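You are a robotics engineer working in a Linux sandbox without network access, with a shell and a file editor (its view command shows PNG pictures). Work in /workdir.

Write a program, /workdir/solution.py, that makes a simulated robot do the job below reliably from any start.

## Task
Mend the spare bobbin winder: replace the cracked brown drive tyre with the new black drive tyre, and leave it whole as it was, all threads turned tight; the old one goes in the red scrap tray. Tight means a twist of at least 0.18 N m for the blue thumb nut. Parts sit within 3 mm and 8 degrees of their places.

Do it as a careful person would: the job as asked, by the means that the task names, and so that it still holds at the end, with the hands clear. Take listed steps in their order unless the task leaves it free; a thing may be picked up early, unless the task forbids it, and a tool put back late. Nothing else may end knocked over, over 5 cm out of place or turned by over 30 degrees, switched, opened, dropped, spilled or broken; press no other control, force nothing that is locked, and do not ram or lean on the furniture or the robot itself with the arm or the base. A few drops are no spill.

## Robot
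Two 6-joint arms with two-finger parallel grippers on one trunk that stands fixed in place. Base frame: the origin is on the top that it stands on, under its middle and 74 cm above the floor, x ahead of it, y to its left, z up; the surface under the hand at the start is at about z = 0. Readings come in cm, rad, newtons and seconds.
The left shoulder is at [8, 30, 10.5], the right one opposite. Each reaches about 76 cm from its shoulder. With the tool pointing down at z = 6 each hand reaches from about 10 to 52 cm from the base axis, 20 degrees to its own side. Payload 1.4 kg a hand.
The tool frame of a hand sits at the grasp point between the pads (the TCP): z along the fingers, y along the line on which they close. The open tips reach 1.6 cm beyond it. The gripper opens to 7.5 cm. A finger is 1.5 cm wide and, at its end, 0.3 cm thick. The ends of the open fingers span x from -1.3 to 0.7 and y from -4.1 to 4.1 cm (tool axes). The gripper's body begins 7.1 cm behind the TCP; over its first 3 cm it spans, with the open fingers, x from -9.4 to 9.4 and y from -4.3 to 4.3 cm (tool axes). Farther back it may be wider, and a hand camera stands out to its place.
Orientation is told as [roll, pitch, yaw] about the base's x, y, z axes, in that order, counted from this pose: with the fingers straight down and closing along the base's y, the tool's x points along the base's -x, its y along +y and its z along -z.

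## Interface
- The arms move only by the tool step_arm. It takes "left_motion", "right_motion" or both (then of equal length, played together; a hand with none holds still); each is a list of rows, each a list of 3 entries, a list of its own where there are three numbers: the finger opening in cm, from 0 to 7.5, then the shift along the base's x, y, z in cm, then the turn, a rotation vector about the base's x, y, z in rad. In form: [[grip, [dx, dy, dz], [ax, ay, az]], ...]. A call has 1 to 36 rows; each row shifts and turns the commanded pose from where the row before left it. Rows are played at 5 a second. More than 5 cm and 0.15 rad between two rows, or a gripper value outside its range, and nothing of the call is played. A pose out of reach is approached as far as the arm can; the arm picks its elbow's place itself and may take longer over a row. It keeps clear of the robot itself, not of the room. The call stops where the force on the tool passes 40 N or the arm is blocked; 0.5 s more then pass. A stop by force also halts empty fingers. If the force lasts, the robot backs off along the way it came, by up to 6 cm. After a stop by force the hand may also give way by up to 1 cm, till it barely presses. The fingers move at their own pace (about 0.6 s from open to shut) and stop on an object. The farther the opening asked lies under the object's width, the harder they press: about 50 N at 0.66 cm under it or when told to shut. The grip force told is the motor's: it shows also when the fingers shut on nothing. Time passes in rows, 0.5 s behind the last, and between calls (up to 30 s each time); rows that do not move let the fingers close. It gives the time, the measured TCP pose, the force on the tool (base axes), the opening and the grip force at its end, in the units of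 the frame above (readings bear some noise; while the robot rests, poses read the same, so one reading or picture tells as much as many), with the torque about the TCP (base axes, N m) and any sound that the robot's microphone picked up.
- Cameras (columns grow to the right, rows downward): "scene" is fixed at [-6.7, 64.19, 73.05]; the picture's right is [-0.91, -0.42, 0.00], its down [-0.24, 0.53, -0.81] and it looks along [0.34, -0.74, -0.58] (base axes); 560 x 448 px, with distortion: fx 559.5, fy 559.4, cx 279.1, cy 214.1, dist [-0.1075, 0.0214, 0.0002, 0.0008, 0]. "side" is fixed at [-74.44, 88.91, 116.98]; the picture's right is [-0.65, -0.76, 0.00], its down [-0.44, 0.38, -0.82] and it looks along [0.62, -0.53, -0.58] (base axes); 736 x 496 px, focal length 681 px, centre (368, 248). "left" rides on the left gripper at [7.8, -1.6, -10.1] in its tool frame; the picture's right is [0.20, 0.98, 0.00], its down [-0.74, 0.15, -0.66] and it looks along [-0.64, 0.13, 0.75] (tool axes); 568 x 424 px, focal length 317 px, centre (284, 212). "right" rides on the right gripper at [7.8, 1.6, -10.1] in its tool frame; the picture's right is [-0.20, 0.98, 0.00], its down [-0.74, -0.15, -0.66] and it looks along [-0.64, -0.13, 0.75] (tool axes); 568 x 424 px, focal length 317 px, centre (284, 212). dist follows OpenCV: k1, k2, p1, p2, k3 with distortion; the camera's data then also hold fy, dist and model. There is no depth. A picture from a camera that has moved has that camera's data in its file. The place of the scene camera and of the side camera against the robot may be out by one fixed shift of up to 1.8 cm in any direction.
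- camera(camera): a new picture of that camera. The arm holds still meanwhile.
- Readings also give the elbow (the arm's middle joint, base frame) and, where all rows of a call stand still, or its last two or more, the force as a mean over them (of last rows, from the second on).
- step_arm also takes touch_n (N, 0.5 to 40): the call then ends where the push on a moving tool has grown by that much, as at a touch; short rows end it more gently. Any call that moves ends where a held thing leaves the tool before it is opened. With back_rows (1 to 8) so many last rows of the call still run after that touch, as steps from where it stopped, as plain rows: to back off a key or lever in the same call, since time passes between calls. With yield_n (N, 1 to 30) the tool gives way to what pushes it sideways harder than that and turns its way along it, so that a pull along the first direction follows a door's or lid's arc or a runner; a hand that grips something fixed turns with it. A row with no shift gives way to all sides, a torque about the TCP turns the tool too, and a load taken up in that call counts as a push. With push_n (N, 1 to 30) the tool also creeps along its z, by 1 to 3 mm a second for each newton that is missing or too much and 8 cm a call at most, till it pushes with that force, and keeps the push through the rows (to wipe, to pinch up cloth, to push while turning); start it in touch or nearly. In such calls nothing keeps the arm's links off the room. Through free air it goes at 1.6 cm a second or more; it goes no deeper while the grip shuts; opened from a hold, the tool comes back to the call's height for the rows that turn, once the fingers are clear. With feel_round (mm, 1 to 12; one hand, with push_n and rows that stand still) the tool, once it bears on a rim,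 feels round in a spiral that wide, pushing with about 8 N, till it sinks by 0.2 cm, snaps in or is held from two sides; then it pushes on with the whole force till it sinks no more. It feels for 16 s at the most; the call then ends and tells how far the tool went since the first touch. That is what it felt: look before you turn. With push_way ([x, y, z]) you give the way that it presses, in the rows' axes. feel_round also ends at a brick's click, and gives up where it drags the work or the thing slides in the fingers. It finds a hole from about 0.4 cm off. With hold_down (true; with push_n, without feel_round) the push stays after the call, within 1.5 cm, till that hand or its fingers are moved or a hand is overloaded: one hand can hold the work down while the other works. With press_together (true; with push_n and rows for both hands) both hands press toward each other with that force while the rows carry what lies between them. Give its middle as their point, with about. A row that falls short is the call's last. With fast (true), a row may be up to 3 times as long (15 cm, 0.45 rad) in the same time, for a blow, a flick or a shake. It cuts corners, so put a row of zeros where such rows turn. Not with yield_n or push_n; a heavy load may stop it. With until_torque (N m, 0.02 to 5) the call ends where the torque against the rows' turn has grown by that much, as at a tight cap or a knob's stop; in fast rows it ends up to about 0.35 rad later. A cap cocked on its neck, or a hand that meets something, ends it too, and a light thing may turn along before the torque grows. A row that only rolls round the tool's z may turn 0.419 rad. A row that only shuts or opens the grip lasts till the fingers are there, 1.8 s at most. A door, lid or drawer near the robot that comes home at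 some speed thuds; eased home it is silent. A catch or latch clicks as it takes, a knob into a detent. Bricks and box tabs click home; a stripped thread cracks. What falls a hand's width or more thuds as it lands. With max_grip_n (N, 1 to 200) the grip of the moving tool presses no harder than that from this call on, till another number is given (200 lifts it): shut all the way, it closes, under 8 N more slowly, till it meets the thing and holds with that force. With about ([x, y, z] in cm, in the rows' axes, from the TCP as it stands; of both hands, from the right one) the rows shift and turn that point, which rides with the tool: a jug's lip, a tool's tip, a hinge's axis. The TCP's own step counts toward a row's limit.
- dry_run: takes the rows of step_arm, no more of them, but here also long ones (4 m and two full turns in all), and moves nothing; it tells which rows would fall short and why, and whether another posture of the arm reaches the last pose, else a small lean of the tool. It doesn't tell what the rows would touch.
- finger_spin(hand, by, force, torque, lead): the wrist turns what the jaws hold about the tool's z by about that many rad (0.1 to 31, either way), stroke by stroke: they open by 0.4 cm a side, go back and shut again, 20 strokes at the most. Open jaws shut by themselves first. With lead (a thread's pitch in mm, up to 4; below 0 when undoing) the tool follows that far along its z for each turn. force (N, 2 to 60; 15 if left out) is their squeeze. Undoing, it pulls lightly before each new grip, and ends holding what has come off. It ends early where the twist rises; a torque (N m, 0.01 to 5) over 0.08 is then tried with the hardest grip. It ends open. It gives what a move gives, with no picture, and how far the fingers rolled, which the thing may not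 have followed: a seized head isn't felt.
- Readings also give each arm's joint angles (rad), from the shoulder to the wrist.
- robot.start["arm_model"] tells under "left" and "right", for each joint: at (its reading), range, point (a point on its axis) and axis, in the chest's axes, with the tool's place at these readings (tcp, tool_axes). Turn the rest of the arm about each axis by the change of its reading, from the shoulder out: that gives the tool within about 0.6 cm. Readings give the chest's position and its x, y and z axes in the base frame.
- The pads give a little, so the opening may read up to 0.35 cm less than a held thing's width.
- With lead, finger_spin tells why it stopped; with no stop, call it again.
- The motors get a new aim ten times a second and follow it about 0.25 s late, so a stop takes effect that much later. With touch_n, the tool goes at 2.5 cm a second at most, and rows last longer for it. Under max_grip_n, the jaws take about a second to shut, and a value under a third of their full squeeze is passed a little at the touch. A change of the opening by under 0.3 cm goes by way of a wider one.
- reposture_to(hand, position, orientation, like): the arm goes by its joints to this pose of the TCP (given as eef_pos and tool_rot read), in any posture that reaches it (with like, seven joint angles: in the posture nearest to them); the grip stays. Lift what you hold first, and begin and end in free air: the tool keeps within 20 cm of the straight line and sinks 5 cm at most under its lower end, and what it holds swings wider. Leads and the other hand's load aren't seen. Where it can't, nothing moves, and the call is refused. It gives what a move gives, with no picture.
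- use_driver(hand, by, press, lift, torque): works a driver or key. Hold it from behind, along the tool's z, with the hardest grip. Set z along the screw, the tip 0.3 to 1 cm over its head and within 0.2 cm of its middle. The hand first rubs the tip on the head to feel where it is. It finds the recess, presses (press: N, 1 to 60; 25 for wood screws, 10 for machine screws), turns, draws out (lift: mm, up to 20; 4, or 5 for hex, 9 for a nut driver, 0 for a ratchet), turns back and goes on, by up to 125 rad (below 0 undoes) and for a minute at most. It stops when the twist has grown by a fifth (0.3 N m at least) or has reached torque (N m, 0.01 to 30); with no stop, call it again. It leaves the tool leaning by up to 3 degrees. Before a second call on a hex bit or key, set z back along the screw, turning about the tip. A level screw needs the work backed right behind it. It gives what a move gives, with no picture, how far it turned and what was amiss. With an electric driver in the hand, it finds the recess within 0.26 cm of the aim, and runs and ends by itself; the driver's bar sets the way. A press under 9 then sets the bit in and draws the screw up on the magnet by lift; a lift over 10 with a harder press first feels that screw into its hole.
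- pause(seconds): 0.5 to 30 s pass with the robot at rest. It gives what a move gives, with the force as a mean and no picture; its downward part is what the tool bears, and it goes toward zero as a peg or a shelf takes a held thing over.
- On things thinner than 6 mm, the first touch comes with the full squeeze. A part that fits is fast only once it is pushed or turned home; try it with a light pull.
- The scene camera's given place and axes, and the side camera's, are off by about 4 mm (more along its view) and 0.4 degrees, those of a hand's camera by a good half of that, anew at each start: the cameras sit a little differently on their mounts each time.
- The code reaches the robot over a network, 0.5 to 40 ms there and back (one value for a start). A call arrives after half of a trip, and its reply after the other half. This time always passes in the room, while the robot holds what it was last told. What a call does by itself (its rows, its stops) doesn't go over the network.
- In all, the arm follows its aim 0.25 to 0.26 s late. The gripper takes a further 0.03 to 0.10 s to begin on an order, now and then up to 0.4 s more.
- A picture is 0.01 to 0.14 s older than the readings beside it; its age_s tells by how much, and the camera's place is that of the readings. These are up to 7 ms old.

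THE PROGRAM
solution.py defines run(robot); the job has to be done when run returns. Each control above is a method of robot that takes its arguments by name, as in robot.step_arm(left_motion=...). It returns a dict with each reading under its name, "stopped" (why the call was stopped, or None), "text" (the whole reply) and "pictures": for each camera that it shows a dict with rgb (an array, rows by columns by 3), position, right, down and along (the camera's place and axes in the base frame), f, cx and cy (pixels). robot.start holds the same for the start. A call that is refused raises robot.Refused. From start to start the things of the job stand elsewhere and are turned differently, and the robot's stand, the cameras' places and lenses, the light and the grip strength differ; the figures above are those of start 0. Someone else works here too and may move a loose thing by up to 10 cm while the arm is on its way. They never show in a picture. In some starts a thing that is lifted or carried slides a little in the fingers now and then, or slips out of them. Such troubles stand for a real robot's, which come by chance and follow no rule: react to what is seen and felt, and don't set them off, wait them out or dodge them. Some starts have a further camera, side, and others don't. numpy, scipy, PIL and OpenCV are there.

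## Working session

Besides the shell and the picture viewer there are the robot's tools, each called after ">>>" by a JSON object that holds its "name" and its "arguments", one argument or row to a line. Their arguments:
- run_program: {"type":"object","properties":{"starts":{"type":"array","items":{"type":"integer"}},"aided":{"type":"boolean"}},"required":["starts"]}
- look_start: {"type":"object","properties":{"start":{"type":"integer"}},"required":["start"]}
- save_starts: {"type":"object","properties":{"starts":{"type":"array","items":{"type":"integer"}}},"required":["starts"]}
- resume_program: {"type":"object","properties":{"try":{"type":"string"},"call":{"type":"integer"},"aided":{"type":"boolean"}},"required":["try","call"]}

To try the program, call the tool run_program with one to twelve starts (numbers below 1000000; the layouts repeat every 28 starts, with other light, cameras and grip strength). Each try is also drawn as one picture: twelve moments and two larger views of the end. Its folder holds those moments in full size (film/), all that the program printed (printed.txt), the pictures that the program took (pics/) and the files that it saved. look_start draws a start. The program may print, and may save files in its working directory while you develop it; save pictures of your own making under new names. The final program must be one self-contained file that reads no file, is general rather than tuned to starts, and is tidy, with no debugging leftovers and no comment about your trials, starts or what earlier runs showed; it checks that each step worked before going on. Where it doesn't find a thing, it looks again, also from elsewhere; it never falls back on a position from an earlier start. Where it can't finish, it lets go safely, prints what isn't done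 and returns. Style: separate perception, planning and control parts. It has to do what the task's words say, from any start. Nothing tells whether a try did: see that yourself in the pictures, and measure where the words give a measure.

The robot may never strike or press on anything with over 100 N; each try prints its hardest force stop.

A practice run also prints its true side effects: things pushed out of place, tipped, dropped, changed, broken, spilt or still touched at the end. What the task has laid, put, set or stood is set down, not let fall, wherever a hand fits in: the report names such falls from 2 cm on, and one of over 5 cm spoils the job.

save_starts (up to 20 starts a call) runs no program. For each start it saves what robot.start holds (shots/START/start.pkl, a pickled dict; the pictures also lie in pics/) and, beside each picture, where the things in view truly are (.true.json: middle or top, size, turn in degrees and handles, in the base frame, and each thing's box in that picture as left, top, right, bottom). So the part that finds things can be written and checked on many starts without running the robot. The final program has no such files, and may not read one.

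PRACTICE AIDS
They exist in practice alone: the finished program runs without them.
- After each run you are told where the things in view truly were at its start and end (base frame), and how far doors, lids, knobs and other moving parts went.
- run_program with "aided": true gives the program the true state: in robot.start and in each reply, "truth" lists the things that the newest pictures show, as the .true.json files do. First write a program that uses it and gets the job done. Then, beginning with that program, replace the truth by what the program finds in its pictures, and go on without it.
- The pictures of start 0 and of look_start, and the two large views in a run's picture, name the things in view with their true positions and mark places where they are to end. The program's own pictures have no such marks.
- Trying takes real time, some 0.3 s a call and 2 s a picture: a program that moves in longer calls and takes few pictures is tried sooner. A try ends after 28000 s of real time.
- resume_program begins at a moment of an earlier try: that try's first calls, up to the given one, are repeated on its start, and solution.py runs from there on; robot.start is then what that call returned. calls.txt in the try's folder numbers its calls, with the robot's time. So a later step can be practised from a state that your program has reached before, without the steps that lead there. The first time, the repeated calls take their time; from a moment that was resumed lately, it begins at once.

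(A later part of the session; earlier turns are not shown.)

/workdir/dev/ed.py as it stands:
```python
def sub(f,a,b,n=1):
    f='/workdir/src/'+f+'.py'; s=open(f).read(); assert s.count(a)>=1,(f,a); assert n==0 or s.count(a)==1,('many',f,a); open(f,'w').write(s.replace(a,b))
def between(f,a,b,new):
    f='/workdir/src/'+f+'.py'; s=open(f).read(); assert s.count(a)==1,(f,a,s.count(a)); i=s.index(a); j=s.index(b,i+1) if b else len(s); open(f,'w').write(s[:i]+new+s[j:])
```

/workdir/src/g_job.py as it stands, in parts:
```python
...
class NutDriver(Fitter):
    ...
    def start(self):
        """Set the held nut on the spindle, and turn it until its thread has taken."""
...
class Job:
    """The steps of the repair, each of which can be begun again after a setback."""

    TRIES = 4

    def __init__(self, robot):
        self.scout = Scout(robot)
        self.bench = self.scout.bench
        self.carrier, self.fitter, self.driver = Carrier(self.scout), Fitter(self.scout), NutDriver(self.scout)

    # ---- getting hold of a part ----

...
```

```bash
cd /workdir && cat dev/tr.sh dev/build.sh dev/tail.py dev/ov.py; ls runs/011_start66; dev/tr.sh 11.66 362 460 s | cut -c1-220
```

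```text
#!/bin/bash
# tr.sh run.start from to [steps]
D=$(printf '/workdir/runs/%03d_start%s' ${1%.*} ${1#*.})
awk -v a=$2 -v b=$3 '$1>=a && $1<=b' $D/trace.txt | { if [ -z "$4" ]; then grep -v '^ *[0-9]* *\. '; else cat; fi; } | sed -E 's/= track <.*-> /T /; s/= track_held .*-> /H /; s/= height_on_spindle ([a-z]*).*-> /h \1 /; s/ a-?0.000,-?0.000//g; s/([^0-9])0\./\1./g' | tr -s ' ' | cut -c1-${W:-170}
#!/bin/bash
cd /workdir; cat src/*.py > solution.py; [ "$1" = final ] || cat dev/tail.py >> solution.py; [ -n "$2" ] && cat $2 >> solution.py; python -m py_compile solution.py && wc -l solution.py


# ---------------- DEV ONLY ----------------
import pickle as _pickle, time as _time, traceback as _tb, inspect as _inspect
_T=open('trace.txt','w'); _LOG=[]; _S=dict(n=0,depth=0,truth={},clock=0,pic=None,t0=_time.time())
def _f(x):
    if isinstance(x,Pose): return f"<{x.p[0]:.2f},{x.p[1]:.2f},{x.p[2]:.2f} y{x.yaw:.2f} a{x.axis[0]:.3f},{x.axis[1]:.3f}{'' if x.axis[2]>0 else ' DOWN'}>"
    if isinstance(x,Fit): return f"{_f(x.pose)}q{x.quality:.2f}n{x.samples}"
    if isinstance(x,Part): return x.name.split()[-1] if 'tyre' not in x.name else x.colour
    if isinstance(x,Held): return _f(x.part)+_f(x.pose)
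    if isinstance(x,Hand): return x.side[0].upper()
    if isinstance(x,(bool,np.bool_,int,str)) or x is None: return str(x)
    if isinstance(x,(float,np.floating)): return f"{x:.2f}"
    if isinstance(x,np.ndarray): return '['+','.join(f'{v:.2f}' for v in x.ravel())+']' if x.size<=7 else '_'
    if isinstance(x,(tuple,list)) and len(x)<=4: return '('+','.join(_f(v) for v in x)+')'
    return '_'
def _w(s): _T.write(f"{_S['n']:4d} {' '*_S['depth']}{s}\n"); _T.flush()
def _traced(fn,name,enter):
    def g(*a,**k):
        args=' '.join(s for s in map(_f,a) if s!='_' and '(_' not in s and s!='()')
        if enter: _w(f"> {name} {args}")
        _S['depth']+=enter; t=_time.process_time()
        try: r=fn(*a,**k)
        except Setback as e:
            if not getattr(e,'told',0): e.told=1; _w(f"! SETBACK in {name}: {e}")
            raise
        finally: _S['depth']-=enter
        t=_time.process_time()-t
        if not enter: _w(f"= {name} {args} -> {_f(r)}"+(f' [{t:.1f}s]' if t>0.5 else ''))
        elif r is not None and _f(r)!='_': _w(f"< {name} {_f(r)}")
        if not enter and a and isinstance(a[0],View):
            v=a[0]; _LOG.append(dict(kind=name,n=v._n,cam=v._cam,camera=(v.camera.p,v.camera.R),tool=v.tool and (v.tool.p,v.tool.R),opening=v.fingers and v.fingers.opening,args=_plain(a[1:]),result=_plain(r),truth=dict(_S['truth'])))
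        return r
    return g
def _plain(x):
    if isinstance(x,Pose): return ('Pose',x.p,x.R)
    if isinstance(x,Fit): return ('Fit',_plain(x.pose),x.quality,x.samples)
    if isinstance(x,Held): return ('Held',_plain(x.part),_plain(x.pose))
    if isinstance(x,(Part,Turned,Block)): return ('Name',([k for k,v in globals().items() if v is x and k.isupper()] or ['None'])[0])
    if isinstance(x,dict): return ('Dict',[(_plain(k),_plain(v)) for k,v in x.items()])
    if isinstance(x,(list,tuple)): return [_plain(v) for v in x]
    return x if isinstance(x,(np.ndarray,float,int,str,np.floating,bool,np.bool_)) else None
_vi=View.__init__
def _vinit(self,picture,*a,**k): _vi(self,picture,*a,**k); self._n=picture.get('_n',0); self._cam=picture.get('_cam')
View.__init__=_vinit
for _n,_v in list(globals().items()):
    if _inspect.isfunction(_v) and _n.split('_')[0] in ('track','acquire','spot','height','read','judge') and _n!='read_pixels' or _n in ('plan_parking','lies_in_tray'): globals()[_n]=_traced(_v,_n,0)
for _c in [Hand]+[globals()[k] for k in ('Scout','Fitter','Carrier','NutDriver','Job') if k in globals()]:
    for _n,_v in list(vars(_c).items()):
        if _inspect.isfunction(_v) and _n[0]!='_' and not _inspect.isgeneratorfunction(_v) and _n not in ('reading','picture','look','play','split','steps_through','unload','holding_at','holding_level','holding_on_axis','yaw_range','strokes','holds_on_spindle','choose_worker','other','route','reaches','parking_spot','spindle_feet','likely_places','take_hold','leave_on_spindle','brief','let_go','nearest_hand','note_bare_mat','on_axis','take_bearings','spindle_yaw','follow','push','nudge','relax','set_opening','grasp_for','withdraw','held_height','watch_winder'): setattr(_c,_n,_traced(_v,_n,1))
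_SHORT={'spare winder body':'W','black drive tyre':'new','clamp plate':'pl','brass collar':'co','blue thumb nut':'nut','cracked brown drive tyre':'old','scrap tray':'tray'}
class _Proxy:
    def __init__(s,r): s._r=r; s.start=r.start; s.Refused=r.Refused; s._truth(r.start)
    def _truth(s,r):
        out=''
        for t in r.get('truth') or []:
            k=_SHORT.get(t['name'])
            if k:
                v=(t.get('centre') or t.get('top'),t.get('yaw'),t.get('tilt'))
                if _S['truth'].get(k)!=v: out+=f" {k}{v[0]}y{v[1]}t{v[2]}".replace(', ',',')
                _S['truth'][k]=v
        if out: _w('TRUE'+out)
    def __getattr__(s,name):
        def call(**k):
            t0=_time.time(); c0=_S['clock']; r=getattr(s._r,name)(**k); _LOG.append(dict(kind='time',n=_S['n']+1,name=name,real=_time.time()-t0,sim=r.get('clock',c0)-c0)); _S['n']+=1; _S['clock']=r.get('clock',_S['clock'])
            for c,p in (r.get('pictures') or {}).items(): p['_n']=_S['n']; p['_cam']=c
            if name=='step_arm':
                side='left' if 'left_motion' in k else 'right'; rows=k[side+'_motion']; g=lambda n: np.array(r[f'{side}_{n}'],float)
                opts={a:b for a,b in k.items() if 'motion' not in a}
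                extra=[l for l in r['text'].split('\n') if not l.startswith(('left_','right_','clock','chest','left joints','right joints'))]
                _w(f". {side[0].upper()} {len(rows)}r g{rows[0][0]:.1f} d{_f(np.sum([x[1] for x in rows],0))} r{_f(np.sum([x[2] for x in rows],0))} {opts or ''} -> {_f(g('eef_pos'))} {_f(g('tool_rot'))} F{np.round(g('contact_force')).astype(int).tolist()} T{_f(g('wrist_torque'))} w{float(g('gripper_width')):.2f}/{float(g('grip_force')):.0f} {'STOP '+str(r['stopped']) if r['stopped'] else ''} {' '.join(extra)[:200] if not r['stopped'] or len(extra)>1 else ''}")
                _LOG.append(dict(kind='step',n=_S['n'],side=side,rows=rows,opts=opts,reply={a:b for a,b in r.items() if a not in('pictures','truth')}))
            if name=='dry_run' and 'fall short' in r['text']: _w('. dry '+r['text'][20:150])
            s._truth(r); return r
        return call
_run=run
def run(robot):
    try: _run(_Proxy(robot))
    except Exception: e=_tb.format_exc(); _w(e); print(e[-300:])
    _pickle.dump(_LOG,open('log.pkl','wb')); print('calls',_S['n'],'clock',round(_S['clock']),'real',round(_time.time()-_S['t0']))
exec(open('/workdir/dev/lib.py').read())
# ov.py cols S half run:n run:n ...   (n followed by p: no overlay)
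cols,S,half=int(sys.argv[1]),float(sys.argv[2]),int(sys.argv[3]); ims=[]; R={}
for a in sys.argv[4:]:
    r,n=a.split(':'); r=R.setdefault(r,None) or Run(r); k=int(n.rstrip('p')); k=min(r.files,key=lambda c:abs(c-k))
    ims.append(r.overlay(k,S,half,n.endswith('p')))
mont(ims,'/workdir/pics/m.png',cols,1.0,sys.argv[4:])
calls.txt
film
film.png
log.pkl
pics
printed.txt
solution.py
trace.txt
 362 H <-.24,.02,-.47 y.54 a.002,-.009>q.80n121
 362 T <38.27,8.47,1.17 y-2.28 a.002,-.003>q.85n331
 363 . L 1r g.0 d[.01,-.22,.75] r[-.00,-.00,.00] -> [38.12,8.51,8.62] [-.04,-.14,-.59] F[-2, 0, -2] T[-.02,-.03,.01] w2.17/25 
 363 TRUE pl[37.8,7.0,7.4]y-144.0t1
 364 . L 1r g4.0 d[.00,.00,.00] r[.00,.00,.00] -> [38.13,8.52,8.63] [-.04,-.13,-.59] F[-1, 1, -1] T[-.01,-.01,.02] w3.98/0 
 364 TRUE pl[37.8,7.0,7.3]y-144.0t0
 365 . L 3r g4.0 d[-.22,-.03,4.64] r[.04,.00,.00] -> [37.93,8.57,13.60] [-.01,-.13,-.59] F[-3, 1, -2] T[-.01,.02,-.03] w3.98/0 
 365 > measure plate
 366 T <38.23,8.45,1.23 y-2.28 a-.003,-.002>q.86n462
 366 h plate (5.41,.73)
 366 < measure 5.41
 366 < attempt True
 366 > attempt fit the brass collar collar
 366 > fit collar
 366 > get_hold collar L
 366 > fetch collar L
 366 > feasible L
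 367 < feasible <27.58,7.77,1.45 y-.65>
 367 > pick_up L collar
 367 > hover_over L collar
 367 > feasible L
 368 < feasible <27.58,7.77,1.45 y-.65>
 368 > travel L <27.58,7.77,5.95 y-.65>
 369 . L 13r g7.5 d[-10.85,-.47,-6.54] r[.03,-.00,-.06] -> [27.19,7.81,7.50] [.01,-.12,-.66] F[0, -1, 0] T[.04,.04,.00] w7.48/0 
 369 TRUE co[26.7,5.4,1.8]y-133.0t0
 370 TRUE co[26.6,5.0,1.8]y-131.0t1
 370 = spot_part collar 1.20 -> ((.93,[27.90,7.50,1.20]))
 370 = acquire_part collar [27.58,7.77,1.20] 12.00 -> <27.69,7.55,1.09 y.00 a-.017,-.003>
 370 < hover_over <27.58,7.77,1.45 y-.65>
 371 . L 2r g4.0 d[.11,-.01,-3.43] r[-.01,.01,-.00] -> [27.30,7.74,3.92] [.00,-.12,-.65] F[1, -1, 1] T[-.01,.05,.02] w4.49/0 
 371 TRUE co[25.4,-.7,1.8]y-143.0t0
 372 T <27.19,6.16,1.18 y-.00 a-.029,-.008>q.23n97
 372 ! SETBACK in pick_up: the brass collar isn't where it was
 372 > recover collar
 372 > find_winder 
 372 > sight_winder L [38.20,8.43,1.20]
 372 > look_at [38.20,8.43,7.20] 7.00 L
 372 > travel L <37.87,8.65,14.20 y-.59>
 373 . L 14r g7.5 d[10.37,.97,11.94] r[-.02,.00,.06] -> [37.46,8.87,15.57] [-.01,-.12,-.59] F[-2, 1, -1] T[.00,-.02,.00] w7.50/0 
 374 = spot_winder -> ([35.87,4.87,1.20],[38.53,8.33,1.20])
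 374 = acquire_winder [35.87,4.87,1.20] -> <35.54,5.20,1.22 y.87 a-.001,-.012>q.36n467 [1.1s]
 374 = acquire_winder [38.53,8.33,1.20] -> <38.35,8.54,1.24 y-2.27 a.001,.003>q.86n473 [1.1s]
 374 = acquire_winder [38.20,8.43,1.20] -> <38.35,8.54,1.24 y-2.27 a.001,.003>q.86n473 [1.1s]
 374 < sight_winder True
 374 > hover -.59
 374 > travel L <38.36,8.58,12.70 y-.59>
 375 . L 3r g7.5 d[.40,-.04,-1.12] r[-.01,-.01,.01] -> [38.04,8.74,14.10] [-.02,-.12,-.58] F[3, -3, 2] T[.03,.04,-.01] w7.50/0 
 375 > measure collar
 376 T <38.33,8.56,1.11 y-2.27 a-.001,.001>q.86n464
 376 h collar (6.55,.00)
 376 ! SETBACK in measure: the brass collar isn't on the spindle
 376 > fit collar
 376 > get_hold collar L
 376 > fetch collar L
 376 > find_part collar
 376 > look_at [27.69,7.55,1.20] 13.00
 376 > travel L <24.91,10.43,14.20 y-.80>
 377 . L 12r g7.5 d[-13.52,1.83,1.26] r[.01,-.01,-.23] -> [24.80,10.61,15.68] [-.01,-.13,-.81] F[2, -1, 2] T[.01,.01,-.03] w7.50/0 
 378 = spot_part collar 4.35 -> ()
 378 = spot_part collar 1.20 -> ((1.00,[26.10,1.20,1.20]))
 378 > look_at [26.10,1.20,1.20] 9.00
 378 > travel L <25.18,2.51,10.20 y-.96>
 379 . L 10r g7.5 d[.15,-7.93,-3.96] r[-.00,.01,-.15] -> [24.70,2.79,11.57] [-.02,-.12,-.96] F[1, -2, 1] T[-.01,.03,.00] w7.50/0 
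 380 = spot_part collar 1.20 -> ((.96,[26.70,1.20,1.20]))
 380 = acquire_part collar [26.10,1.20,1.20] 5.00 -> <26.60,1.18,1.15 y.00 a-.018,.009>
 380 > feasible L
 381 < feasible <26.60,1.18,1.40 y-.80>
 381 > pick_up L collar
 381 > hover_over L collar
 381 > feasible L
 382 < feasible <26.60,1.18,1.40 y-.80>
 382 > travel L <26.60,1.18,5.90 y-.80>
 383 . L 6r g7.5 d[1.80,-1.04,-5.05] r[.04,-.01,.17] -> [26.31,1.39,7.20] [.00,-.12,-.80] F[0, -1, 0] T[.03,.02,-.02] w7.50/0 
 384 = spot_part collar 1.15 -> ((.96,[27.00,1.20,1.15]))
 384 = acquire_part collar [26.60,1.18,1.15] 12.00 -> <26.66,1.27,1.29 y-.00 a-.020,.002>
 384 < hover_over <26.60,1.18,1.40 y-.80>
 385 . L 2r g4.0 d[-.09,.07,-3.00] r[-.01,.01,-.01] -> [26.42,1.52,4.05] [-.01,-.12,-.80] F[1, -1, 2] T[.01,.03,-.01] w4.03/0 
 386 T <26.56,1.17,1.30 y.00 a-.022,.005>q.87n110
 387 . L 1r g4.0 d[-.25,-.22,-.73] r[.00,-.01,.01] -> [26.35,1.47,3.48] [.00,-.12,-.80] F[1, -1, 1] T[.01,.05,.00] w4.03/0 
 387 > feel_along L [-.00,-.00,-1.00] .66
 388 . L 1r g4.0 d[-.02,.02,-.55] r[.01,.00,.00] -> [26.18,1.50,2.95] [.00,-.12,-.80] F[1, 0, 2] T[.06,.02,-.01] w4.03/0 
 389 . L 1r g4.0 d[.00,.00,-.35] r[.00,.00,.00] -> [26.17,1.49,2.94] [.00,-.12,-.80] F[0, 1, 4] T[.04,-.02,.02] w4.03/0 
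 390 . L 1r g4.0 d[.00,.00,-.35] r[.00,.00,.00] -> [26.17,1.49,2.92] [.01,-.12,-.80] F[0, 1, 8] T[.10,-.07,.00] w4.03/0 
 390 < feel_along True
 391 . L 1r g4.0 d[.09,-.06,1.13] r[-.01,-.01,-.00] -> [26.17,1.49,2.95] [.00,-.12,-.80] F[0, -1, 3] T[.05,.01,-.01] w4.03/0 
 392 T <26.44,1.07,1.33 y.00 a-.023,.011>q.87n110
 392 > close_on L collar <26.44,1.07,1.33 y.00 a-.023,.011> 30.00
 393 . L 1r g.0 d[.00,.00,.00] r[.00,.00,.00] {'max_grip_n': 30.0} -> [26.19,1.51,2.95] [.01,-.12,-.80] F[0, -1, 2] T[.01,.00,-.03] w1.88/29 
 393 TRUE co[25.5,-.6,1.8]y-144.0t0
 394 . L 2r g.0 d[.12,-.17,2.67] r[-.01,-.01,.00] -> [26.29,1.57,4.70] [.01,-.11,-.80] F[-1, 0, -2] T[-.02,-.05,.03] w1.88/29 
 394 TRUE co[25.5,-.6,3.5]y-144.0t1
 395 H <.04,.03,-.11 y.80 a-.020,.003>q.88n70
 395 > put_on collar
 395 > bring_over_spindle -.59
 395 > travel L <38.27,8.58,11.51 y-.59 a.015,-.014>
 396 . L 15r g.0 d[11.79,7.49,7.53] r[.01,.04,.21] -> [37.93,8.83,13.11] [-.02,-.11,-.58] F[-3, 2, -2] T[-.01,-.02,-.01] w1.88/28 
 396 TRUE co[37.6,7.2,12.0]y-132.0t1
 396 > centre_over 9.90 -.59 .60
 397 H <.02,.03,-.10 y.80 a-.012,.004>q.89n71
 397 T <38.33,8.58,1.33 y-2.28 a.001,-.002>q.87n465
 398 . L 2r g.0 d[-.17,-.17,-.85] r[.00,-.03,.01] -> [37.95,8.75,11.76] [-.01,-.11,-.58] F[3, -1, 0] T[.01,.02,.00] w1.88/29 
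 398 TRUE co[37.8,7.2,10.7]y-131.0t1
 398 > centre_over 8.95 -.59 .08 0
 399 H <.02,.03,-.09 y.80 a-.012,.002>q.90n70
 399 T <38.22,8.38,1.18 y-2.28 a-.002,.001>q.88n435
 400 . L 1r g.0 d[-.21,-.40,.27] r[-.01,.01,-.01] -> [37.77,8.48,11.75] [-.01,-.11,-.59] F[-1, 0, -2] T[.00,-.01,.01] w1.86/28 
 400 TRUE co[37.6,7.0,10.7]y-132.0t1
 401 H <.01,.03,-.08 y.80 a-.011,.001>q.89n70
 401 T <38.19,8.37,1.19 y-2.28 a.001,.000>q.88n433
 402 . L 1r g.0 d[.27,.35,.01] r[-.00,.00,.00] -> [37.91,8.64,11.77] [-.01,-.11,-.58] F[1, -1, 0] T[.01,.00,.03] w1.86/29 
 403 H <-.00,.03,-.07 y.80 a-.011,.000>q.89n70
 403 T <38.34,8.54,1.21 y-2.28 a.001,-.000>q.88n433
 404 . L 1r g.0 d[.15,.15,.01] r[-.00,.00,-.00] -> [37.95,8.69,11.77] [-.01,-.11,-.58] F[0, 0, -1] T[.01,.00,.00] w1.86/29 
 405 H <-.01,.03,-.07 y.80 a-.010,-.000>q.89n70
 405 T <38.34,8.53,1.19 y-2.28>q.87n436
 405 > feel_along L [-.00,-.00,-1.00] 2.90
 406 . L 1r g.0 d[-.09,.06,-.78] r[.00,.00,.00] -> [38.09,8.70,11.37] [-.02,-.11,-.58] F[0, 0, 1] T[.00,.03,-.01] w1.86/29 
 406 TRUE co[37.8,7.1,10.4]y-132.0t1
 407 . L 1r g.0 d[.00,.00,-.35] r[.00,.00,.00] -> [38.07,8.69,10.95] [-.02,-.11,-.58] F[1, -2, 0] T[-.02,.01,.01] w1.86/29 
 407 TRUE co[37.8,7.0,9.9]y-132.0t1
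 408 . L 1r g.0 d[.00,.00,-.35] r[.00,.00,.00] -> [38.04,8.71,10.55] [-.02,-.11,-.58] F[2, -2, 0] T[.03,-.01,.00] w1.86/29 
 408 TRUE co[37.8,7.0,9.5]y-132.0t1
 409 . L 1r g.0 d[.00,.00,-.35] r[.00,.00,.00] -> [38.03,8.70,10.23] [-.02,-.11,-.58] F[1, -2, 1] T[.05,.04,.03] w1.86/28 
 409 TRUE co[37.8,7.0,9.2]y-132.0t1
 410 . L 1r g.0 d[.00,.00,-.35] r[.00,.00,.00] -> [38.03,8.71,9.97] [-.02,-.11,-.58] F[1, -2, 0] T[.01,.03,.02] w1.86/29 
 410 TRUE co[37.8,7.0,8.9]y-132.0t1
 411 . L 1r g.0 d[.00,.00,-.35] r[.00,.00,.00] -> [38.04,8.67,9.60] [-.02,-.11,-.58] F[2, -1, 2] T[.00,-.01,.02] w1.86/29 
 411 TRUE co[37.8,7.0,8.6]y-132.0t1
 412 . L 1r g.0 d[.00,.00,-.35] r[.00,.00,.00] -> [38.03,8.67,9.58] [-.02,-.12,-.58] F[2, -2, 2] T[.08,.00,.01] w1.86/29 
 413 . L 1r g.0 d[.00,.00,-.35] r[.00,.00,.00] -> [38.02,8.68,9.54] [-.03,-.12,-.58] F[2, -2, 6] T[.07,-.01,.01] w1.86/28 
 413 < feel_along True
 414 H <-.03,.02,-.07 y.80 a-.003,-.002>q.65n70
 414 T <38.28,8.49,1.13 y-2.28 a.001,-.002>q.87n416
 415 . L 1r g.0 d[.03,-.15,.43] r[-.01,.00,.01] -> [38.01,8.66,9.58] [-.03,-.12,-.58] F[0, 0, 3] T[.05,-.03,-.02] w1.86/29 
 416 . L 1r g4.3 d[.00,.00,.00] r[.00,.00,.00] -> [38.00,8.60,9.62] [-.03,-.12,-.58] F[0, -1, 1] T[.01,.00,-.02] w4.26/0 
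 416 TRUE co[37.8,7.0,8.6]y-132.0t0
 417 . L 2r g4.3 d[-.08,-.07,3.69] r[.02,-.00,-.01] -> [37.95,8.80,13.38] [-.01,-.12,-.58] F[-4, 2, -2] T[-.04,-.04,-.02] w4.26/0 
 417 > measure collar
 418 T <38.24,8.50,1.32 y-2.28 a.001,-.005>q.87n507
 418 h collar (6.81,.70)
 418 < measure 6.81
 418 < attempt True
 418 > attempt do up the thumb nut nut
 418 > do_up nut
 418 > get_hold nut L
 418 > fetch nut L
 418 > feasible L
 419 < feasible <29.93,12.57,1.25 y-.63>
 419 > pick_up L nut
 419 > hover_over L nut
 419 > feasible L
 420 < feasible <29.93,12.57,1.25 y-.63>
 420 > travel L <29.93,12.57,5.75 y-.63>
 421 . L 12r g7.5 d[-8.45,4.22,-6.40] r[.01,.00,-.05] -> [29.68,12.78,7.52] [-.01,-.12,-.63] F[1, 0, 1] T[.02,.04,.01] w7.46/0 
 422 = spot_part nut 1.15 -> ((.99,[30.00,12.60,1.15]))
 422 = acquire_part nut [29.93,12.57,1.15] 12.00 -> <29.89,12.57,1.24 y.00 a-.003,.001>
 422 < hover_over <29.93,12.57,1.25 y-.63>
 423 . L 2r g5.2 d[-.16,-.01,-2.41] r[-.01,.01,.01] -> [29.52,12.74,4.92] [-.02,-.12,-.62] F[-1, 1, 1] T[.00,-.02,-.03] w5.17/0 
 424 T <29.87,12.59,1.19 y.00 a.006,-.000>q.78n121
 425 . L 1r g5.2 d[.02,.14,-1.74] r[.01,-.01,-.02] -> [29.46,12.83,3.21] [-.01,-.12,-.63] F[0, 0, 0] T[-.02,.06,.01] w5.17/0 
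 425 > feel_along L [-.00,-.00,-1.00] .50
 426 . L 1r g5.2 d[-.09,.07,-.53] r[.00,.00,.00] -> [29.40,12.85,2.75] [-.01,-.12,-.63] F[0, -1, 4] T[.11,-.05,-.01] w5.17/0 
 427 . L 1r g5.2 d[.00,.00,-.35] r[.00,.00,.00] -> [29.41,12.87,2.74] [-.01,-.12,-.63] F[0, 0, 7] T[.14,-.07,.03] w5.17/0 
 428 . L 1r g5.2 d[.00,.00,-.35] r[.00,.00,.00] -> [29.41,12.86,2.74] [-.01,-.12,-.63] F[0, -1, 9] T[.19,-.14,.05] w5.17/0 
 428 < feel_along True
 429 . L 1r g5.2 d[.11,-.17,1.15] r[-.02,-.01,.01] -> [29.38,12.84,2.76] [-.01,-.12,-.63] F[1, 1, 4] T[.05,-.04,.01] w5.17/0 
 430 T <29.80,12.51,1.19 y.00 a.006,-.002>q.87n124
 430 > close_on L nut <29.80,12.51,1.19 y.00 a.006,-.002> 30.00
 431 . L 1r g.0 d[.00,.00,.00] r[.00,.00,.00] {'max_grip_n': 30.0} -> [29.45,12.85,2.75] [-.01,-.12,-.63] F[0, 0, 0] T[.02,.00,-.03] w3.09/28 
 432 . L 2r g.0 d[.22,-.16,2.58] r[-.01,-.01,.00] -> [29.50,12.79,4.59] [-.01,-.13,-.63] F[1, 0, -1] T[.00,-.01,-.01] w3.09/29 
 432 TRUE nut[29.6,11.0,3.9]y172.0t0
 433 H <.08,-.01,.02 y.63 a.020,-.007>q.90n95
 433 > start 
 433 > bring_over_spindle .41
 433 > travel L <38.17,8.42,11.38 y.41 a-.021,-.002>
 434 . L 14r g.0 d[8.30,-4.18,7.61] r[.11,-.06,1.05] -> [37.67,8.38,13.02] [.08,-.17,.39] F[-2, 2, -1] T[-.02,.00,-.02] w3.09/29 
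 434 TRUE nut[37.7,7.0,12.2]y-129.0t1
 434 > centre_over 9.90 .41 .60
 435 H <.09,-.01,.00 y.63 a.021,-.005>q.91n95
 435 T <38.30,8.69,1.13 y-2.27 a-.003,-.001>q.84n430
 436 . L 1r g.0 d[-.08,.23,-.89] r[-.01,-.02,.00] -> [37.84,8.50,11.76] [.08,-.18,.40] F[1, -2, 0] T[-.03,.04,-.02] w3.09/28 
 436 TRUE nut[38.0,7.1,11.0]y-129.0t1
 436 > centre_over 9.00 .41 .10 0
 437 H <.08,-.01,.00 y.63 a.025,-.003>q.91n96
 437 T <38.25,8.71,1.17 y-2.27 a-.003,-.000>q.83n393
 438 . L 1r g.0 d[-.29,-.20,-.08] r[.01,-.01,-.02] -> [37.67,8.50,11.61] [.07,-.19,.39] F[3, -2, 2] T[-.02,.04,.00] w3.09/29 
 438 TRUE nut[37.9,7.2,10.8]y-129.0t1
 439 H <.08,-.01,-.00 y.63 a.026,-.002>q.90n96
 439 T <38.15,8.54,1.20 y-2.28 a-.002,.001>q.84n390
 440 . L 1r g.0 d[.02,-.27,-.32] r[.01,.01,.01] -> [37.61,8.23,11.51] [.07,-.19,.40] F[-1, 2, -1] T[-.01,-.01,-.05] w3.09/29 
 440 TRUE nut[37.8,6.9,10.7]y-126.0t1
 441 H <.00,-.01,.00 y.63 a.029,-.002>q.89n97
 441 T <38.10,8.58,1.17 y-2.27 a.003,-.001>q.84n378
 442 . L 1r g.0 d[.26,.47,.09] r[.01,.00,-.00] -> [37.72,8.42,11.62] [.08,-.19,.40] F[-2, 1, -2] T[-.03,-.01,.01] w3.09/29 
 442 TRUE nut[37.7,7.0,10.8]y-126.0t1
 443 H <-.02,-.01,.02 y.63 a.031,-.003>q.90n97
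 443 T <38.24,8.67,1.24 y-2.27 a.001,.001>q.82n383
 444 . L 1r g.0 d[.13,.15,.05] r[.00,-.00,-.00] -> [37.87,8.62,11.63] [.08,-.19,.40] F[-2, 1, -2] T[-.02,-.01,.02] w3.09/28 
 444 TRUE nut[37.9,7.2,10.8]y-126.0t1
 445 H <-.01,-.01,.01 y.63 a.033,-.002>q.90n97
 445 T <38.25,8.72,1.20 y-2.27 a-.000,-.002>q.82n390
 446 . L 1r g.0 d[-.25,-.39,.03] r[.00,-.00,-.02] -> [37.71,8.49,11.72] [.08,-.19,.39] F[-2, 1, -1] T[.00,-.04,-.01] w3.09/29 
 446 TRUE nut[37.9,7.3,10.9]y-126.0t1
 446 > feel_along L [-.00,-.00,-1.00] 1.20
 447 . L 1r g.0 d[-.11,.07,-.17] r[-.01,-.01,.00] -> [37.77,8.50,11.60] [.08,-.19,.39] F[2, 0, 1] T[-.01,.04,.02] w3.09/28 
 447 TRUE nut[38.0,7.2,10.8]y-126.0t2
 448 . L 1r g.0 d[.00,.00,-.35] r[.00,.00,.00] -> [37.72,8.55,11.48] [.08,-.20,.39] F[3, -2, 4] T[-.05,.01,.02] w3.09/29 
 448 TRUE nut[37.9,7.3,10.7]y-126.0t2
 448 < feel_along True
 449 H <-.01,-.01,.00 y.63 a.033,-.003>q.90n97
 449 T <38.12,8.55,1.18 y-2.27 a-.003,.002>q.82n387
 449 > screw L -2.00
 450 . L 16r g.0 d[.65,.73,-.23] r[-.18,.10,-1.99] {'until_torque': .15} -> [38.27,8.86,11.28] [-.09,-.23,-1.57] F[-2, 1, 1] T[-.01,.28,.05] w3.09/29 
 450 TRUE nut[37.8,7.0,10.6]y120.0t0
 450 < screw True
 450 > is_loose 
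 451 . L 1r g.0 d[-.02,-.37,.50] r[-.02,-.01,.01] -> [38.23,8.82,11.28] [-.09,-.24,-1.57] F[1, -1, -1] T[.00,.09,-.01] w3.09/29 
 452 . L 1r g.0 d[.03,-.02,.54] r[.00,.01,.00] -> [38.25,8.83,11.33] [-.10,-.23,-1.56] F[-3, 1, -5] T[-.07,-.28,.03] w3.09/29 
 452 < is_loose False
 452 > regrip 1
 453 . L 1r g.0 d[-.05,-.01,-.49] r[-.00,.00,.00] -> [38.24,8.81,11.32] [-.10,-.23,-1.56] F[-1, 0, -2] T[-.04,-.33,.03] w3.09/28 
 454 . L 1r g5.5 d[.00,.00,.00] r[.00,.00,.00] -> [38.24,8.80,11.33] [-.10,-.23,-1.56] F[0, 1, -1] T[.00,.04,.00] w5.50/0 
 455 . L 17r g5.5 d[-.54,-.55,-.04] r[.24,-.06,1.99] -> [37.71,8.46,11.61] [.07,-.17,.40] F[0, 2, 0] T[-.01,.00,-.01] w5.50/0 
 455 > measure nut
 456 T <38.18,8.56,1.20 y-2.26 a-.002,-.009>q.77n500
 456 h nut (8.64,.78)
 456 < measure 8.64
 456 > close_on L nut <38.15,8.47,9.84 y-2.26> 30.00
 457 . L 1r g.0 d[.00,.00,.00] r[.00,.00,.00] {'max_grip_n': 30.0} -> [37.79,8.31,11.63] [.07,-.17,.40] F[-3, 3, 0] T[-.08,-.01,-.02] w3.09/29 
 457 > tighten 
 457 > run_down 
 457 > screw L -2.00
 458 . L 16r g.0 d[.41,.29,-.19] r[-.18,.11,-2.00] {'until_torque': .15} -> [38.21,8.58,11.63] [-.10,-.18,-1.56] F[0, 0, 2] T[-.05,-.06,.07] w3.09/28 
 458 TRUE nut[37.8,7.0,10.5]y6.0t0
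 458 < screw True
 458 > regrip 1
 459 . L 1r g.0 d[.10,-.01,.40] r[-.02,-.01,.02] -> [38.24,8.64,11.63] [-.10,-.18,-1.56] F[-1, 1, -1] T[-.06,.10,-.01] w3.09/28 
 460 . L 1r g5.5 d[.00,.00,.00] r[.00,.00,.00] -> [38.22,8.61,11.63] [-.10,-.18,-1.56] F[-1, 1, 0] T[.02,-.01,.00] w5.49/0 
```

```bash
cd /workdir && dev/tr.sh 11.46 160 195 s | cut -c1-170; echo ------; dev/tr.sh 11.69 280 312 s | cut -c1-170
```

```text
 160 T <38.26,5.32,1.18 y-2.25 a-.000,-.003>q.84n452
 160 > close_on L plate <38.26,5.30,6.60 y-2.25> 30.00
 161 . L 1r g.0 d[.00,.00,.00] r[.00,.00,.00] {'max_grip_n': 30.0} -> [37.92,5.63,9.03] [-.05,-.26,-.64] F[2, -2, 2] T[.02,.02,.00] w2.33/29 
 161 TRUE pl[38.7,6.1,7.3]y-130.0t0
 161 > draw_off 
 161 > feel_along L [.00,.00,1.00] 3.70 .60
 162 . L 1r g.0 d[.16,-.12,1.53] r[-.01,-.01,.00] -> [37.91,5.68,9.31] [-.05,-.26,-.64] F[-1, 1, -1] T[.01,-.02,-.03] w2.33/29 
 162 TRUE pl[38.6,6.1,7.6]y-130.0t0
 163 . L 1r g.0 d[.00,.00,.60] r[.00,.00,.00] -> [37.89,5.65,10.09] [-.05,-.26,-.64] F[-1, 1, -2] T[.02,-.05,-.01] w2.33/29 
 163 TRUE pl[38.6,6.1,8.3]y-130.0t0
 164 . L 1r g.0 d[.00,.00,.60] r[.00,.00,.00] -> [37.88,5.66,10.73] [-.05,-.26,-.64] F[-1, 0, -1] T[.00,-.01,.01] w2.33/28 
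 164 TRUE pl[38.6,6.1,9.0]y-130.0t0
 165 . L 1r g.0 d[.00,.00,.60] r[.00,.00,.00] -> [37.91,5.71,11.30] [-.05,-.26,-.64] F[-1, 2, -2] T[-.03,-.01,.00] w2.33/29 
 165 TRUE pl[38.6,6.1,9.6]y-130.0t0
 166 . L 1r g.0 d[.00,.00,.60] r[.00,.00,.00] -> [37.91,5.72,11.99] [-.05,-.26,-.64] F[-3, 2, -2] T[.00,-.03,-.01] w2.33/29 
 166 TRUE pl[38.6,6.1,10.3]y-130.0t0
 167 . L 1r g.0 d[.00,.00,.60] r[.00,.00,.00] -> [37.95,5.67,12.78] [-.05,-.26,-.64] F[-2, 2, -2] T[-.02,.00,-.03] w1.82/0 
 167 TRUE pl[38.6,6.1,7.3]y-131.0t0 old[38.6,6.1,6.0]y-131.0t0
 167 < feel_along False
 168 H <.14,.02,-.40 y-1.60 a.000,-.002>q.12n112
 168 > park L
 168 = plan_parking brown -> [25.20,5.40,1.20] [2.2s]
 168 = plan_parking plate -> [45.60,11.40,1.20] [1.0s]
 168 > carry_over L [45.60,11.40,1.20]
 168 > feasible L
 169 < feasible <45.60,11.40,1.82 y-.44 a.002,-.001>
 169 > travel L <45.55,11.42,5.18 y-.44 a.002,-.001>
 170 . L 11r g.0 d[7.17,6.44,-6.62] r[.03,.01,.23] -> [37.94,5.70,13.00] [-.05,-.26,-.64] F[0, 0, -1] T[.02,.04,-.03] w.00/45 STOP stopped in row 1 (left hand): the held 
 171 . L 1r g3.8 d[.00,.00,.00] r[.00,.00,.00] -> [37.95,5.71,13.00] [-.05,-.26,-.64] F[-1, 0, 0] T[.01,.00,.03] w3.80/0 
 171 ! SETBACK in travel: the clamp plate slipped out of the fingers
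 171 > recover plate
 171 > find_winder 
 171 > sight_winder L [38.26,5.30,1.20]
 171 > look_at [38.26,5.30,7.20] 7.00 L
 171 > travel L <37.94,5.54,14.20 y-.65>
 172 . L 4r g7.5 d[-.46,.11,3.31] r[.01,-.01,.00] -> [37.67,5.71,15.98] [-.05,-.26,-.65] F[1, 0, 0] T[.01,.02,-.04] w7.50/0 
 173 = spot_winder -> ([36.17,1.57,1.20],[38.83,5.03,1.20])
 173 = acquire_winder [36.17,1.57,1.20] -> <35.67,1.97,1.26 y.89 a-.011,.014>q.35n470 [1.2s]
 173 = acquire_winder [38.83,5.03,1.20] -> <38.40,5.36,1.26 y-2.25 a-.007,.001>q.72n469 [1.2s]
 173 = acquire_winder [38.26,5.30,1.20] -> <38.40,5.36,1.26 y-2.25 a-.007,.001>q.72n469 [.9s]
 173 < sight_winder True
 173 > hover -.65
 173 > travel L <38.30,5.38,12.70 y-.65>
 174 . L 3r g7.5 d[.36,-.15,-1.36] r[.00,-.01,.01] -> [37.82,5.62,14.55] [-.04,-.26,-.64] F[3, -2, 1] T[-.01,.01,-.07] w7.50/0 
 174 > measure plate
 175 T <38.35,5.37,1.21 y-2.25 a-.003,-.000>q.73n467
 175 h plate (5.38,.72)
 175 < measure 5.38
 175 > lay_aside plate
 175 > fetch plate L
 175 > take_off plate
 175 > reach_round plate -.65
 175 > hover -.65
 175 > travel L <38.31,5.36,12.70 y-.65>
 176 . L 3r g7.5 d[.20,.25,.01] r[.00,-.00,.01] -> [38.03,5.72,14.56] [-.04,-.26,-.64] F[1, -2, 1] T[-.01,.07,-.01] w7.50/0 
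 177 T <38.40,5.52,1.19 y-2.24 a.001,.002>q.87n473
 178 . L 3r g3.8 d[.10,.16,-4.57] r[-.00,.00,-.01] -> [38.02,5.81,10.16] [-.04,-.27,-.64] F[1, -1, 0] T[.03,.04,.01] w5.00/0 
 179 T <38.35,5.48,1.21 y-2.24 a.002,-.003>q.83n475
 180 . L 1r g3.8 d[-.22,-.31,-1.84] r[.01,.03,.01] -> [37.97,5.58,9.33] [-.04,-.27,-.64] F[0, 0, 1] T[-.01,.00,-.06] w4.30/0 
 181 T <38.21,5.30,1.12 y-2.25 a.003,.001>q.83n457
 182 . L 1r g3.8 d[-.30,-.05,-.15] r[.01,.01,-.01] -> [37.86,5.59,8.98] [-.04,-.26,-.64] F[-1, 1, 1] T[-.03,.02,-.02] w3.80/0 
 183 T <38.21,5.29,1.23 y-2.25 a.000,-.001>q.82n448
 184 . L 1r g3.8 d[.30,-.35,1.49] r[-.02,-.03,-.00] -> [37.80,5.60,9.20] [-.04,-.26,-.64] F[-1, 1, -1] T[.00,-.06,-.02] w3.80/0 
 185 T <38.20,5.26,1.30 y-2.25 a-.001,.002>q.83n449
 185 > close_on L plate <38.20,5.27,6.58 y-2.25> 30.00
 186 . L 1r g.0 d[.00,.00,.00] r[.00,.00,.00] {'max_grip_n': 30.0} -> [37.84,5.54,9.33] [-.04,-.26,-.64] F[0, 0, 0] T[.05,-.04,-.01] w2.33/25 
 186 > draw_off 
 186 > feel_along L [.00,.00,1.00] 3.72 .60
 187 . L 1r g.0 d[-.04,.03,.75] r[.00,.00,.00] -> [37.80,5.57,9.78] [-.04,-.26,-.64] F[0, 0, -2] T[.01,-.02,.03] w2.33/26 
 187 TRUE pl[38.6,6.1,7.7]y-131.0t0
 188 . L 1r g.0 d[.00,.00,.60] r[.00,.00,.00] -> [37.80,5.57,10.38] [-.04,-.26,-.64] F[-1, 0, -2] T[.01,-.06,-.01] w2.33/26 
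 188 TRUE pl[38.6,6.1,8.3]y-131.0t0
 189 . L 1r g.0 d[.00,.00,.60] r[.00,.00,.00] -> [37.85,5.63,11.12] [-.04,-.26,-.64] F[-1, 1, -1] T[.00,-.04,.03] w2.33/26 
 189 TRUE pl[38.6,6.1,9.1]y-131.0t0
 190 . L 1r g.0 d[.00,.00,.60] r[.00,.00,.00] -> [37.83,5.67,11.80] [-.04,-.26,-.64] F[-2, 2, -2] T[.01,-.04,.01] w2.33/26 
 190 TRUE pl[38.6,6.1,9.8]y-131.0t0
 191 . L 1r g.0 d[.00,.00,.60] r[.00,.00,.00] -> [37.82,5.66,12.44] [-.04,-.26,-.64] F[-1, 1, -2] T[.03,.02,.00] w2.33/26 
 191 TRUE pl[38.6,6.1,10.4]y-131.0t0
 192 . L 1r g.0 d[.00,.00,.60] r[.00,.00,.00] -> [37.84,5.60,13.17] [-.04,-.27,-.64] F[-1, 1, -2] T[.01,-.04,.05] w2.33/26 
 192 TRUE pl[38.6,6.1,11.2]y-131.0t0
 192 < feel_along False
 193 H <.04,.00,-.69 y-1.60 a-.003,-.003>q.86n125
 193 > park L
 193 = plan_parking brown -> [25.20,5.40,1.20] [2.4s]
 193 = plan_parking plate -> [45.60,11.40,1.20] [1.0s]
 193 > carry_over L [45.60,11.40,1.20]
 193 > feasible L
 194 < feasible <45.60,11.40,1.82 y-.44 a.003,-.001>
 194 > travel L <45.57,11.42,5.39 y-.44 a.003,-.001>
 195 . L 11r g.0 d[7.23,6.42,-6.98] r[.02,.03,.22] -> [45.04,11.72,7.12] [-.04,-.25,-.43] F[0, 0, -1] T[.00,.01,.01] w2.33/26 
 195 TRUE pl[45.5,11.9,5.2]y-119.0t1
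------
 280 < feasible <22.90,-6.76,1.73 y-1.29>
 280 > pick_up L collar
 280 > hover_over L collar
 280 > feasible L
 281 < feasible <22.90,-6.76,1.73 y-1.29>
 281 > travel L <22.90,-6.76,6.23 y-1.29>
 282 . L 14r g7.5 d[-8.48,-12.18,-5.21] r[-.03,.00,-.53] -> [22.60,-6.53,8.40] [-.03,-.21,-1.29] F[0, -1, 2] T[.03,-.02,.02] w7.48/0 
 283 = spot_part collar 1.48 -> ((1.00,[22.80,-6.90,1.48]))
 283 = acquire_part collar [22.90,-6.76,1.48] 12.00 -> <22.82,-6.87,1.37 y-.00 a-.009,.011>
 283 < hover_over <22.90,-6.76,1.73 y-1.29>
 284 . L 2r g4.0 d[.34,.23,-4.34] r[.02,-.00,.02] -> [22.76,-6.39,4.53] [-.03,-.20,-1.28] F[-1, 2, 0] T[.01,.01,-.02] w5.47/0 
 285 T <22.98,-6.78,1.33 y.00 a-.007,.015>q.91n111
 286 . L 1r g4.0 d[.05,.07,-1.02] r[-.00,.01,-.01] -> [22.70,-6.20,3.50] [-.03,-.20,-1.29] F[0, 0, 1] T[.01,.05,.03] w3.98/0 
 286 > feel_along L [-.00,-.00,-1.00] .44
 287 . L 1r g4.0 d[-.10,.22,-.50] r[.01,.00,.00] -> [22.68,-6.11,3.16] [-.03,-.20,-1.29] F[-1, -1, 6] T[.06,-.13,.00] w3.96/0 
 288 . L 1r g4.0 d[.00,.00,-.35] r[.00,.00,.00] -> [22.67,-6.11,3.14] [-.03,-.20,-1.29] F[0, 0, 6] T[.06,-.12,.02] w3.96/0 
 289 . L 1r g4.0 d[.00,.00,-.35] r[.00,.00,.00] -> [22.67,-6.12,3.13] [-.03,-.20,-1.29] F[0, -2, 9] T[.11,-.17,.02] w3.96/0 
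 289 TRUE co[22.7,-7.2,1.8]y-145.0t0
 289 < feel_along True
 290 . L 1r g4.0 d[-.12,-.16,1.19] r[-.01,-.01,-.00] -> [22.64,-6.12,3.19] [-.03,-.20,-1.29] F[-1, 1, 2] T[.03,-.05,.03] w3.96/0 
 291 T <22.96,-6.93,1.36 y.00 a-.008,.020>q.83n111
 291 ! SETBACK in pick_up: the fingers didn't get round the brass collar
 291 > recover collar
 291 > find_winder 
 291 > sight_winder L [31.01,5.60,1.20]
 291 > look_at [31.01,5.60,7.20] 7.00 L
 291 > travel L <30.72,5.88,14.20 y-.77>
 292 . L 18r g7.5 d[7.86,12.54,12.83] r[-.00,-.01,.53] -> [30.35,6.21,15.40] [-.02,-.19,-.77] F[1, -2, 1] T[.03,.05,.01] w7.46/0 
 293 = spot_winder -> ([30.34,1.19,1.20],[31.46,5.41,1.20])
 293 = acquire_winder [30.34,1.19,1.20] -> <29.99,1.55,1.25 y1.29 a-.016,.007>q.38n505 [1.2s]
 293 = acquire_winder [31.46,5.41,1.20] -> <31.20,5.73,1.20 y-1.85 a-.003,.005>q.86n504 [1.3s]
 293 = acquire_winder [31.01,5.60,1.20] -> <31.20,5.73,1.20 y-1.85 a-.003,.005>q.86n504 [1.2s]
 293 < sight_winder True
 293 > fit collar
 293 > get_hold collar L
 293 > fetch collar L
 293 > feasible L
 294 < feasible <22.96,-6.93,1.61 y-.54>
 294 > pick_up L collar
 294 > hover_over L collar
 294 > feasible L
 295 < feasible <22.96,-6.93,1.61 y-.54>
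 295 > travel L <22.96,-6.93,6.11 y-.54>
 296 . L 15r g7.5 d[-8.07,-13.12,-8.03] r[.01,-.00,.22] -> [22.43,-6.69,7.36] [-.01,-.18,-.54] F[2, -2, 1] T[.02,.04,.01] w7.46/0 
 297 = spot_part collar 1.36 -> ((.93,[23.40,-6.90,1.36]))
 297 = acquire_part collar [22.96,-6.93,1.36] 12.00 -> <23.05,-6.83,1.38 y-.00 a-.018,.006>
 297 < hover_over <22.96,-6.93,1.61 y-.54>
 298 . L 2r g4.0 d[.45,.31,-3.38] r[.01,.00,-.00] -> [22.90,-6.44,4.57] [-.01,-.20,-.54] F[-1, 0, 0] T[.02,-.02,-.01] w4.47/0 
 299 T <23.16,-6.79,1.40 y.00 a-.019,.007>q.91n110
 300 . L 1r g4.0 d[-.37,-.13,-1.10] r[.00,.01,.00] -> [22.79,-6.50,3.88] [-.02,-.20,-.54] F[1, 0, 1] T[.02,-.01,.02] w3.96/0 
 300 > feel_along L [-.00,-.00,-1.00] .77
 301 . L 1r g4.0 d[-.06,.12,-.57] r[.00,.00,.00] -> [22.67,-6.36,3.24] [-.01,-.19,-.54] F[0, 0, 1] T[.01,.04,-.02] w3.96/0 
 302 . L 1r g4.0 d[.00,.00,-.35] r[.00,.00,.00] -> [22.62,-6.45,3.16] [-.01,-.19,-.54] F[-1, 0, 5] T[.10,.01,-.01] w3.98/0 
 302 < feel_along True
 303 . L 1r g4.0 d[.10,.00,.49] r[-.00,-.00,.00] -> [22.66,-6.43,3.18] [-.01,-.19,-.54] F[0, 1, 3] T[.04,-.01,.00] w3.98/0 
 304 T <23.03,-6.90,1.40 y.00 a-.021,.011>q.86n110
 304 > close_on L collar <23.03,-6.90,1.40 y.00 a-.021,.011> 30.00
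 305 . L 1r g.0 d[.00,.00,.00] r[.00,.00,.00] {'max_grip_n': 30.0} -> [22.63,-6.43,3.18] [-.01,-.20,-.54] F[-1, 1, 2] T[.03,.01,.00] w1.79/29 
 305 TRUE co[22.8,-7.0,1.8]y-146.0t0
 306 . L 2r g.0 d[.06,-.13,2.53] r[-.01,-.01,.00] -> [22.50,-6.19,4.37] [-.01,-.18,-.55] F[0, -1, -1] T[-.01,-.04,.03] w1.79/28 
 306 TRUE co[22.6,-6.7,2.9]y-146.0t1
 307 H <.11,.01,-.09 y.54 a-.025,.002>q.90n69
 307 > put_on collar
 307 > bring_over_spindle -.77
 307 > travel L <31.07,5.87,11.49 y-.77 a.017,-.019>
 308 . L 17r g.0 d[8.07,12.77,8.30] r[-.01,.02,-.23] -> [30.87,5.83,13.33] [-.03,-.19,-.76] F[0, 0, 0] T[-.01,-.02,.02] w1.79/28 
 308 TRUE co[30.9,5.1,12.1]y-158.0t1
 308 > centre_over 9.90 -.77 .60
 309 H <.08,.01,-.07 y.54 a-.020,.001>q.89n70
 309 T <31.09,5.74,1.23 y-1.85 a.002,-.001>q.87n500
 310 . L 2r g.0 d[.08,.06,-1.37] r[.01,-.01,-.00] -> [30.65,6.28,11.89] [-.03,-.17,-.76] F[2, -2, 1] T[.05,.03,.03] w1.79/29 
 310 TRUE co[30.7,5.6,10.7]y-159.0t1
 310 > centre_over 8.95 -.77 .08 0
 311 H <.06,.01,-.06 y.54 a-.018,-.001>q.89n70
 311 T <31.14,5.73,1.21 y-1.85 a.000,-.003>q.87n464
 312 . L 1r g.0 d[.15,-.62,-.24] r[-.00,.00,.00] -> [30.58,6.14,11.84] [-.03,-.18,-.77] F[-1, 1, -2] T[.00,.05,.01] w1.79/28 
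```

```bash
cd /workdir && python - <<'E'
exec(open('dev/ed.py').read())
sub('g_job','TRIES = 4','TRIES = 6')
E
cat > dev/x_noside.py <<'E'


_run2=run
def run(robot):
    robot.start['pictures'].pop('side',None)
    _run2(robot)
E
dev/build.sh dev dev/x_noside.py; for s in shots/*; do ls $s/pics | grep -c side.png; done | sort | uniq -c; for r in runs/01[01]*; do ls $r/pics | grep -c side.png; done | sort | uniq -c
```

```text
1952 solution.py
     28 1
     23 2
      1 3
```

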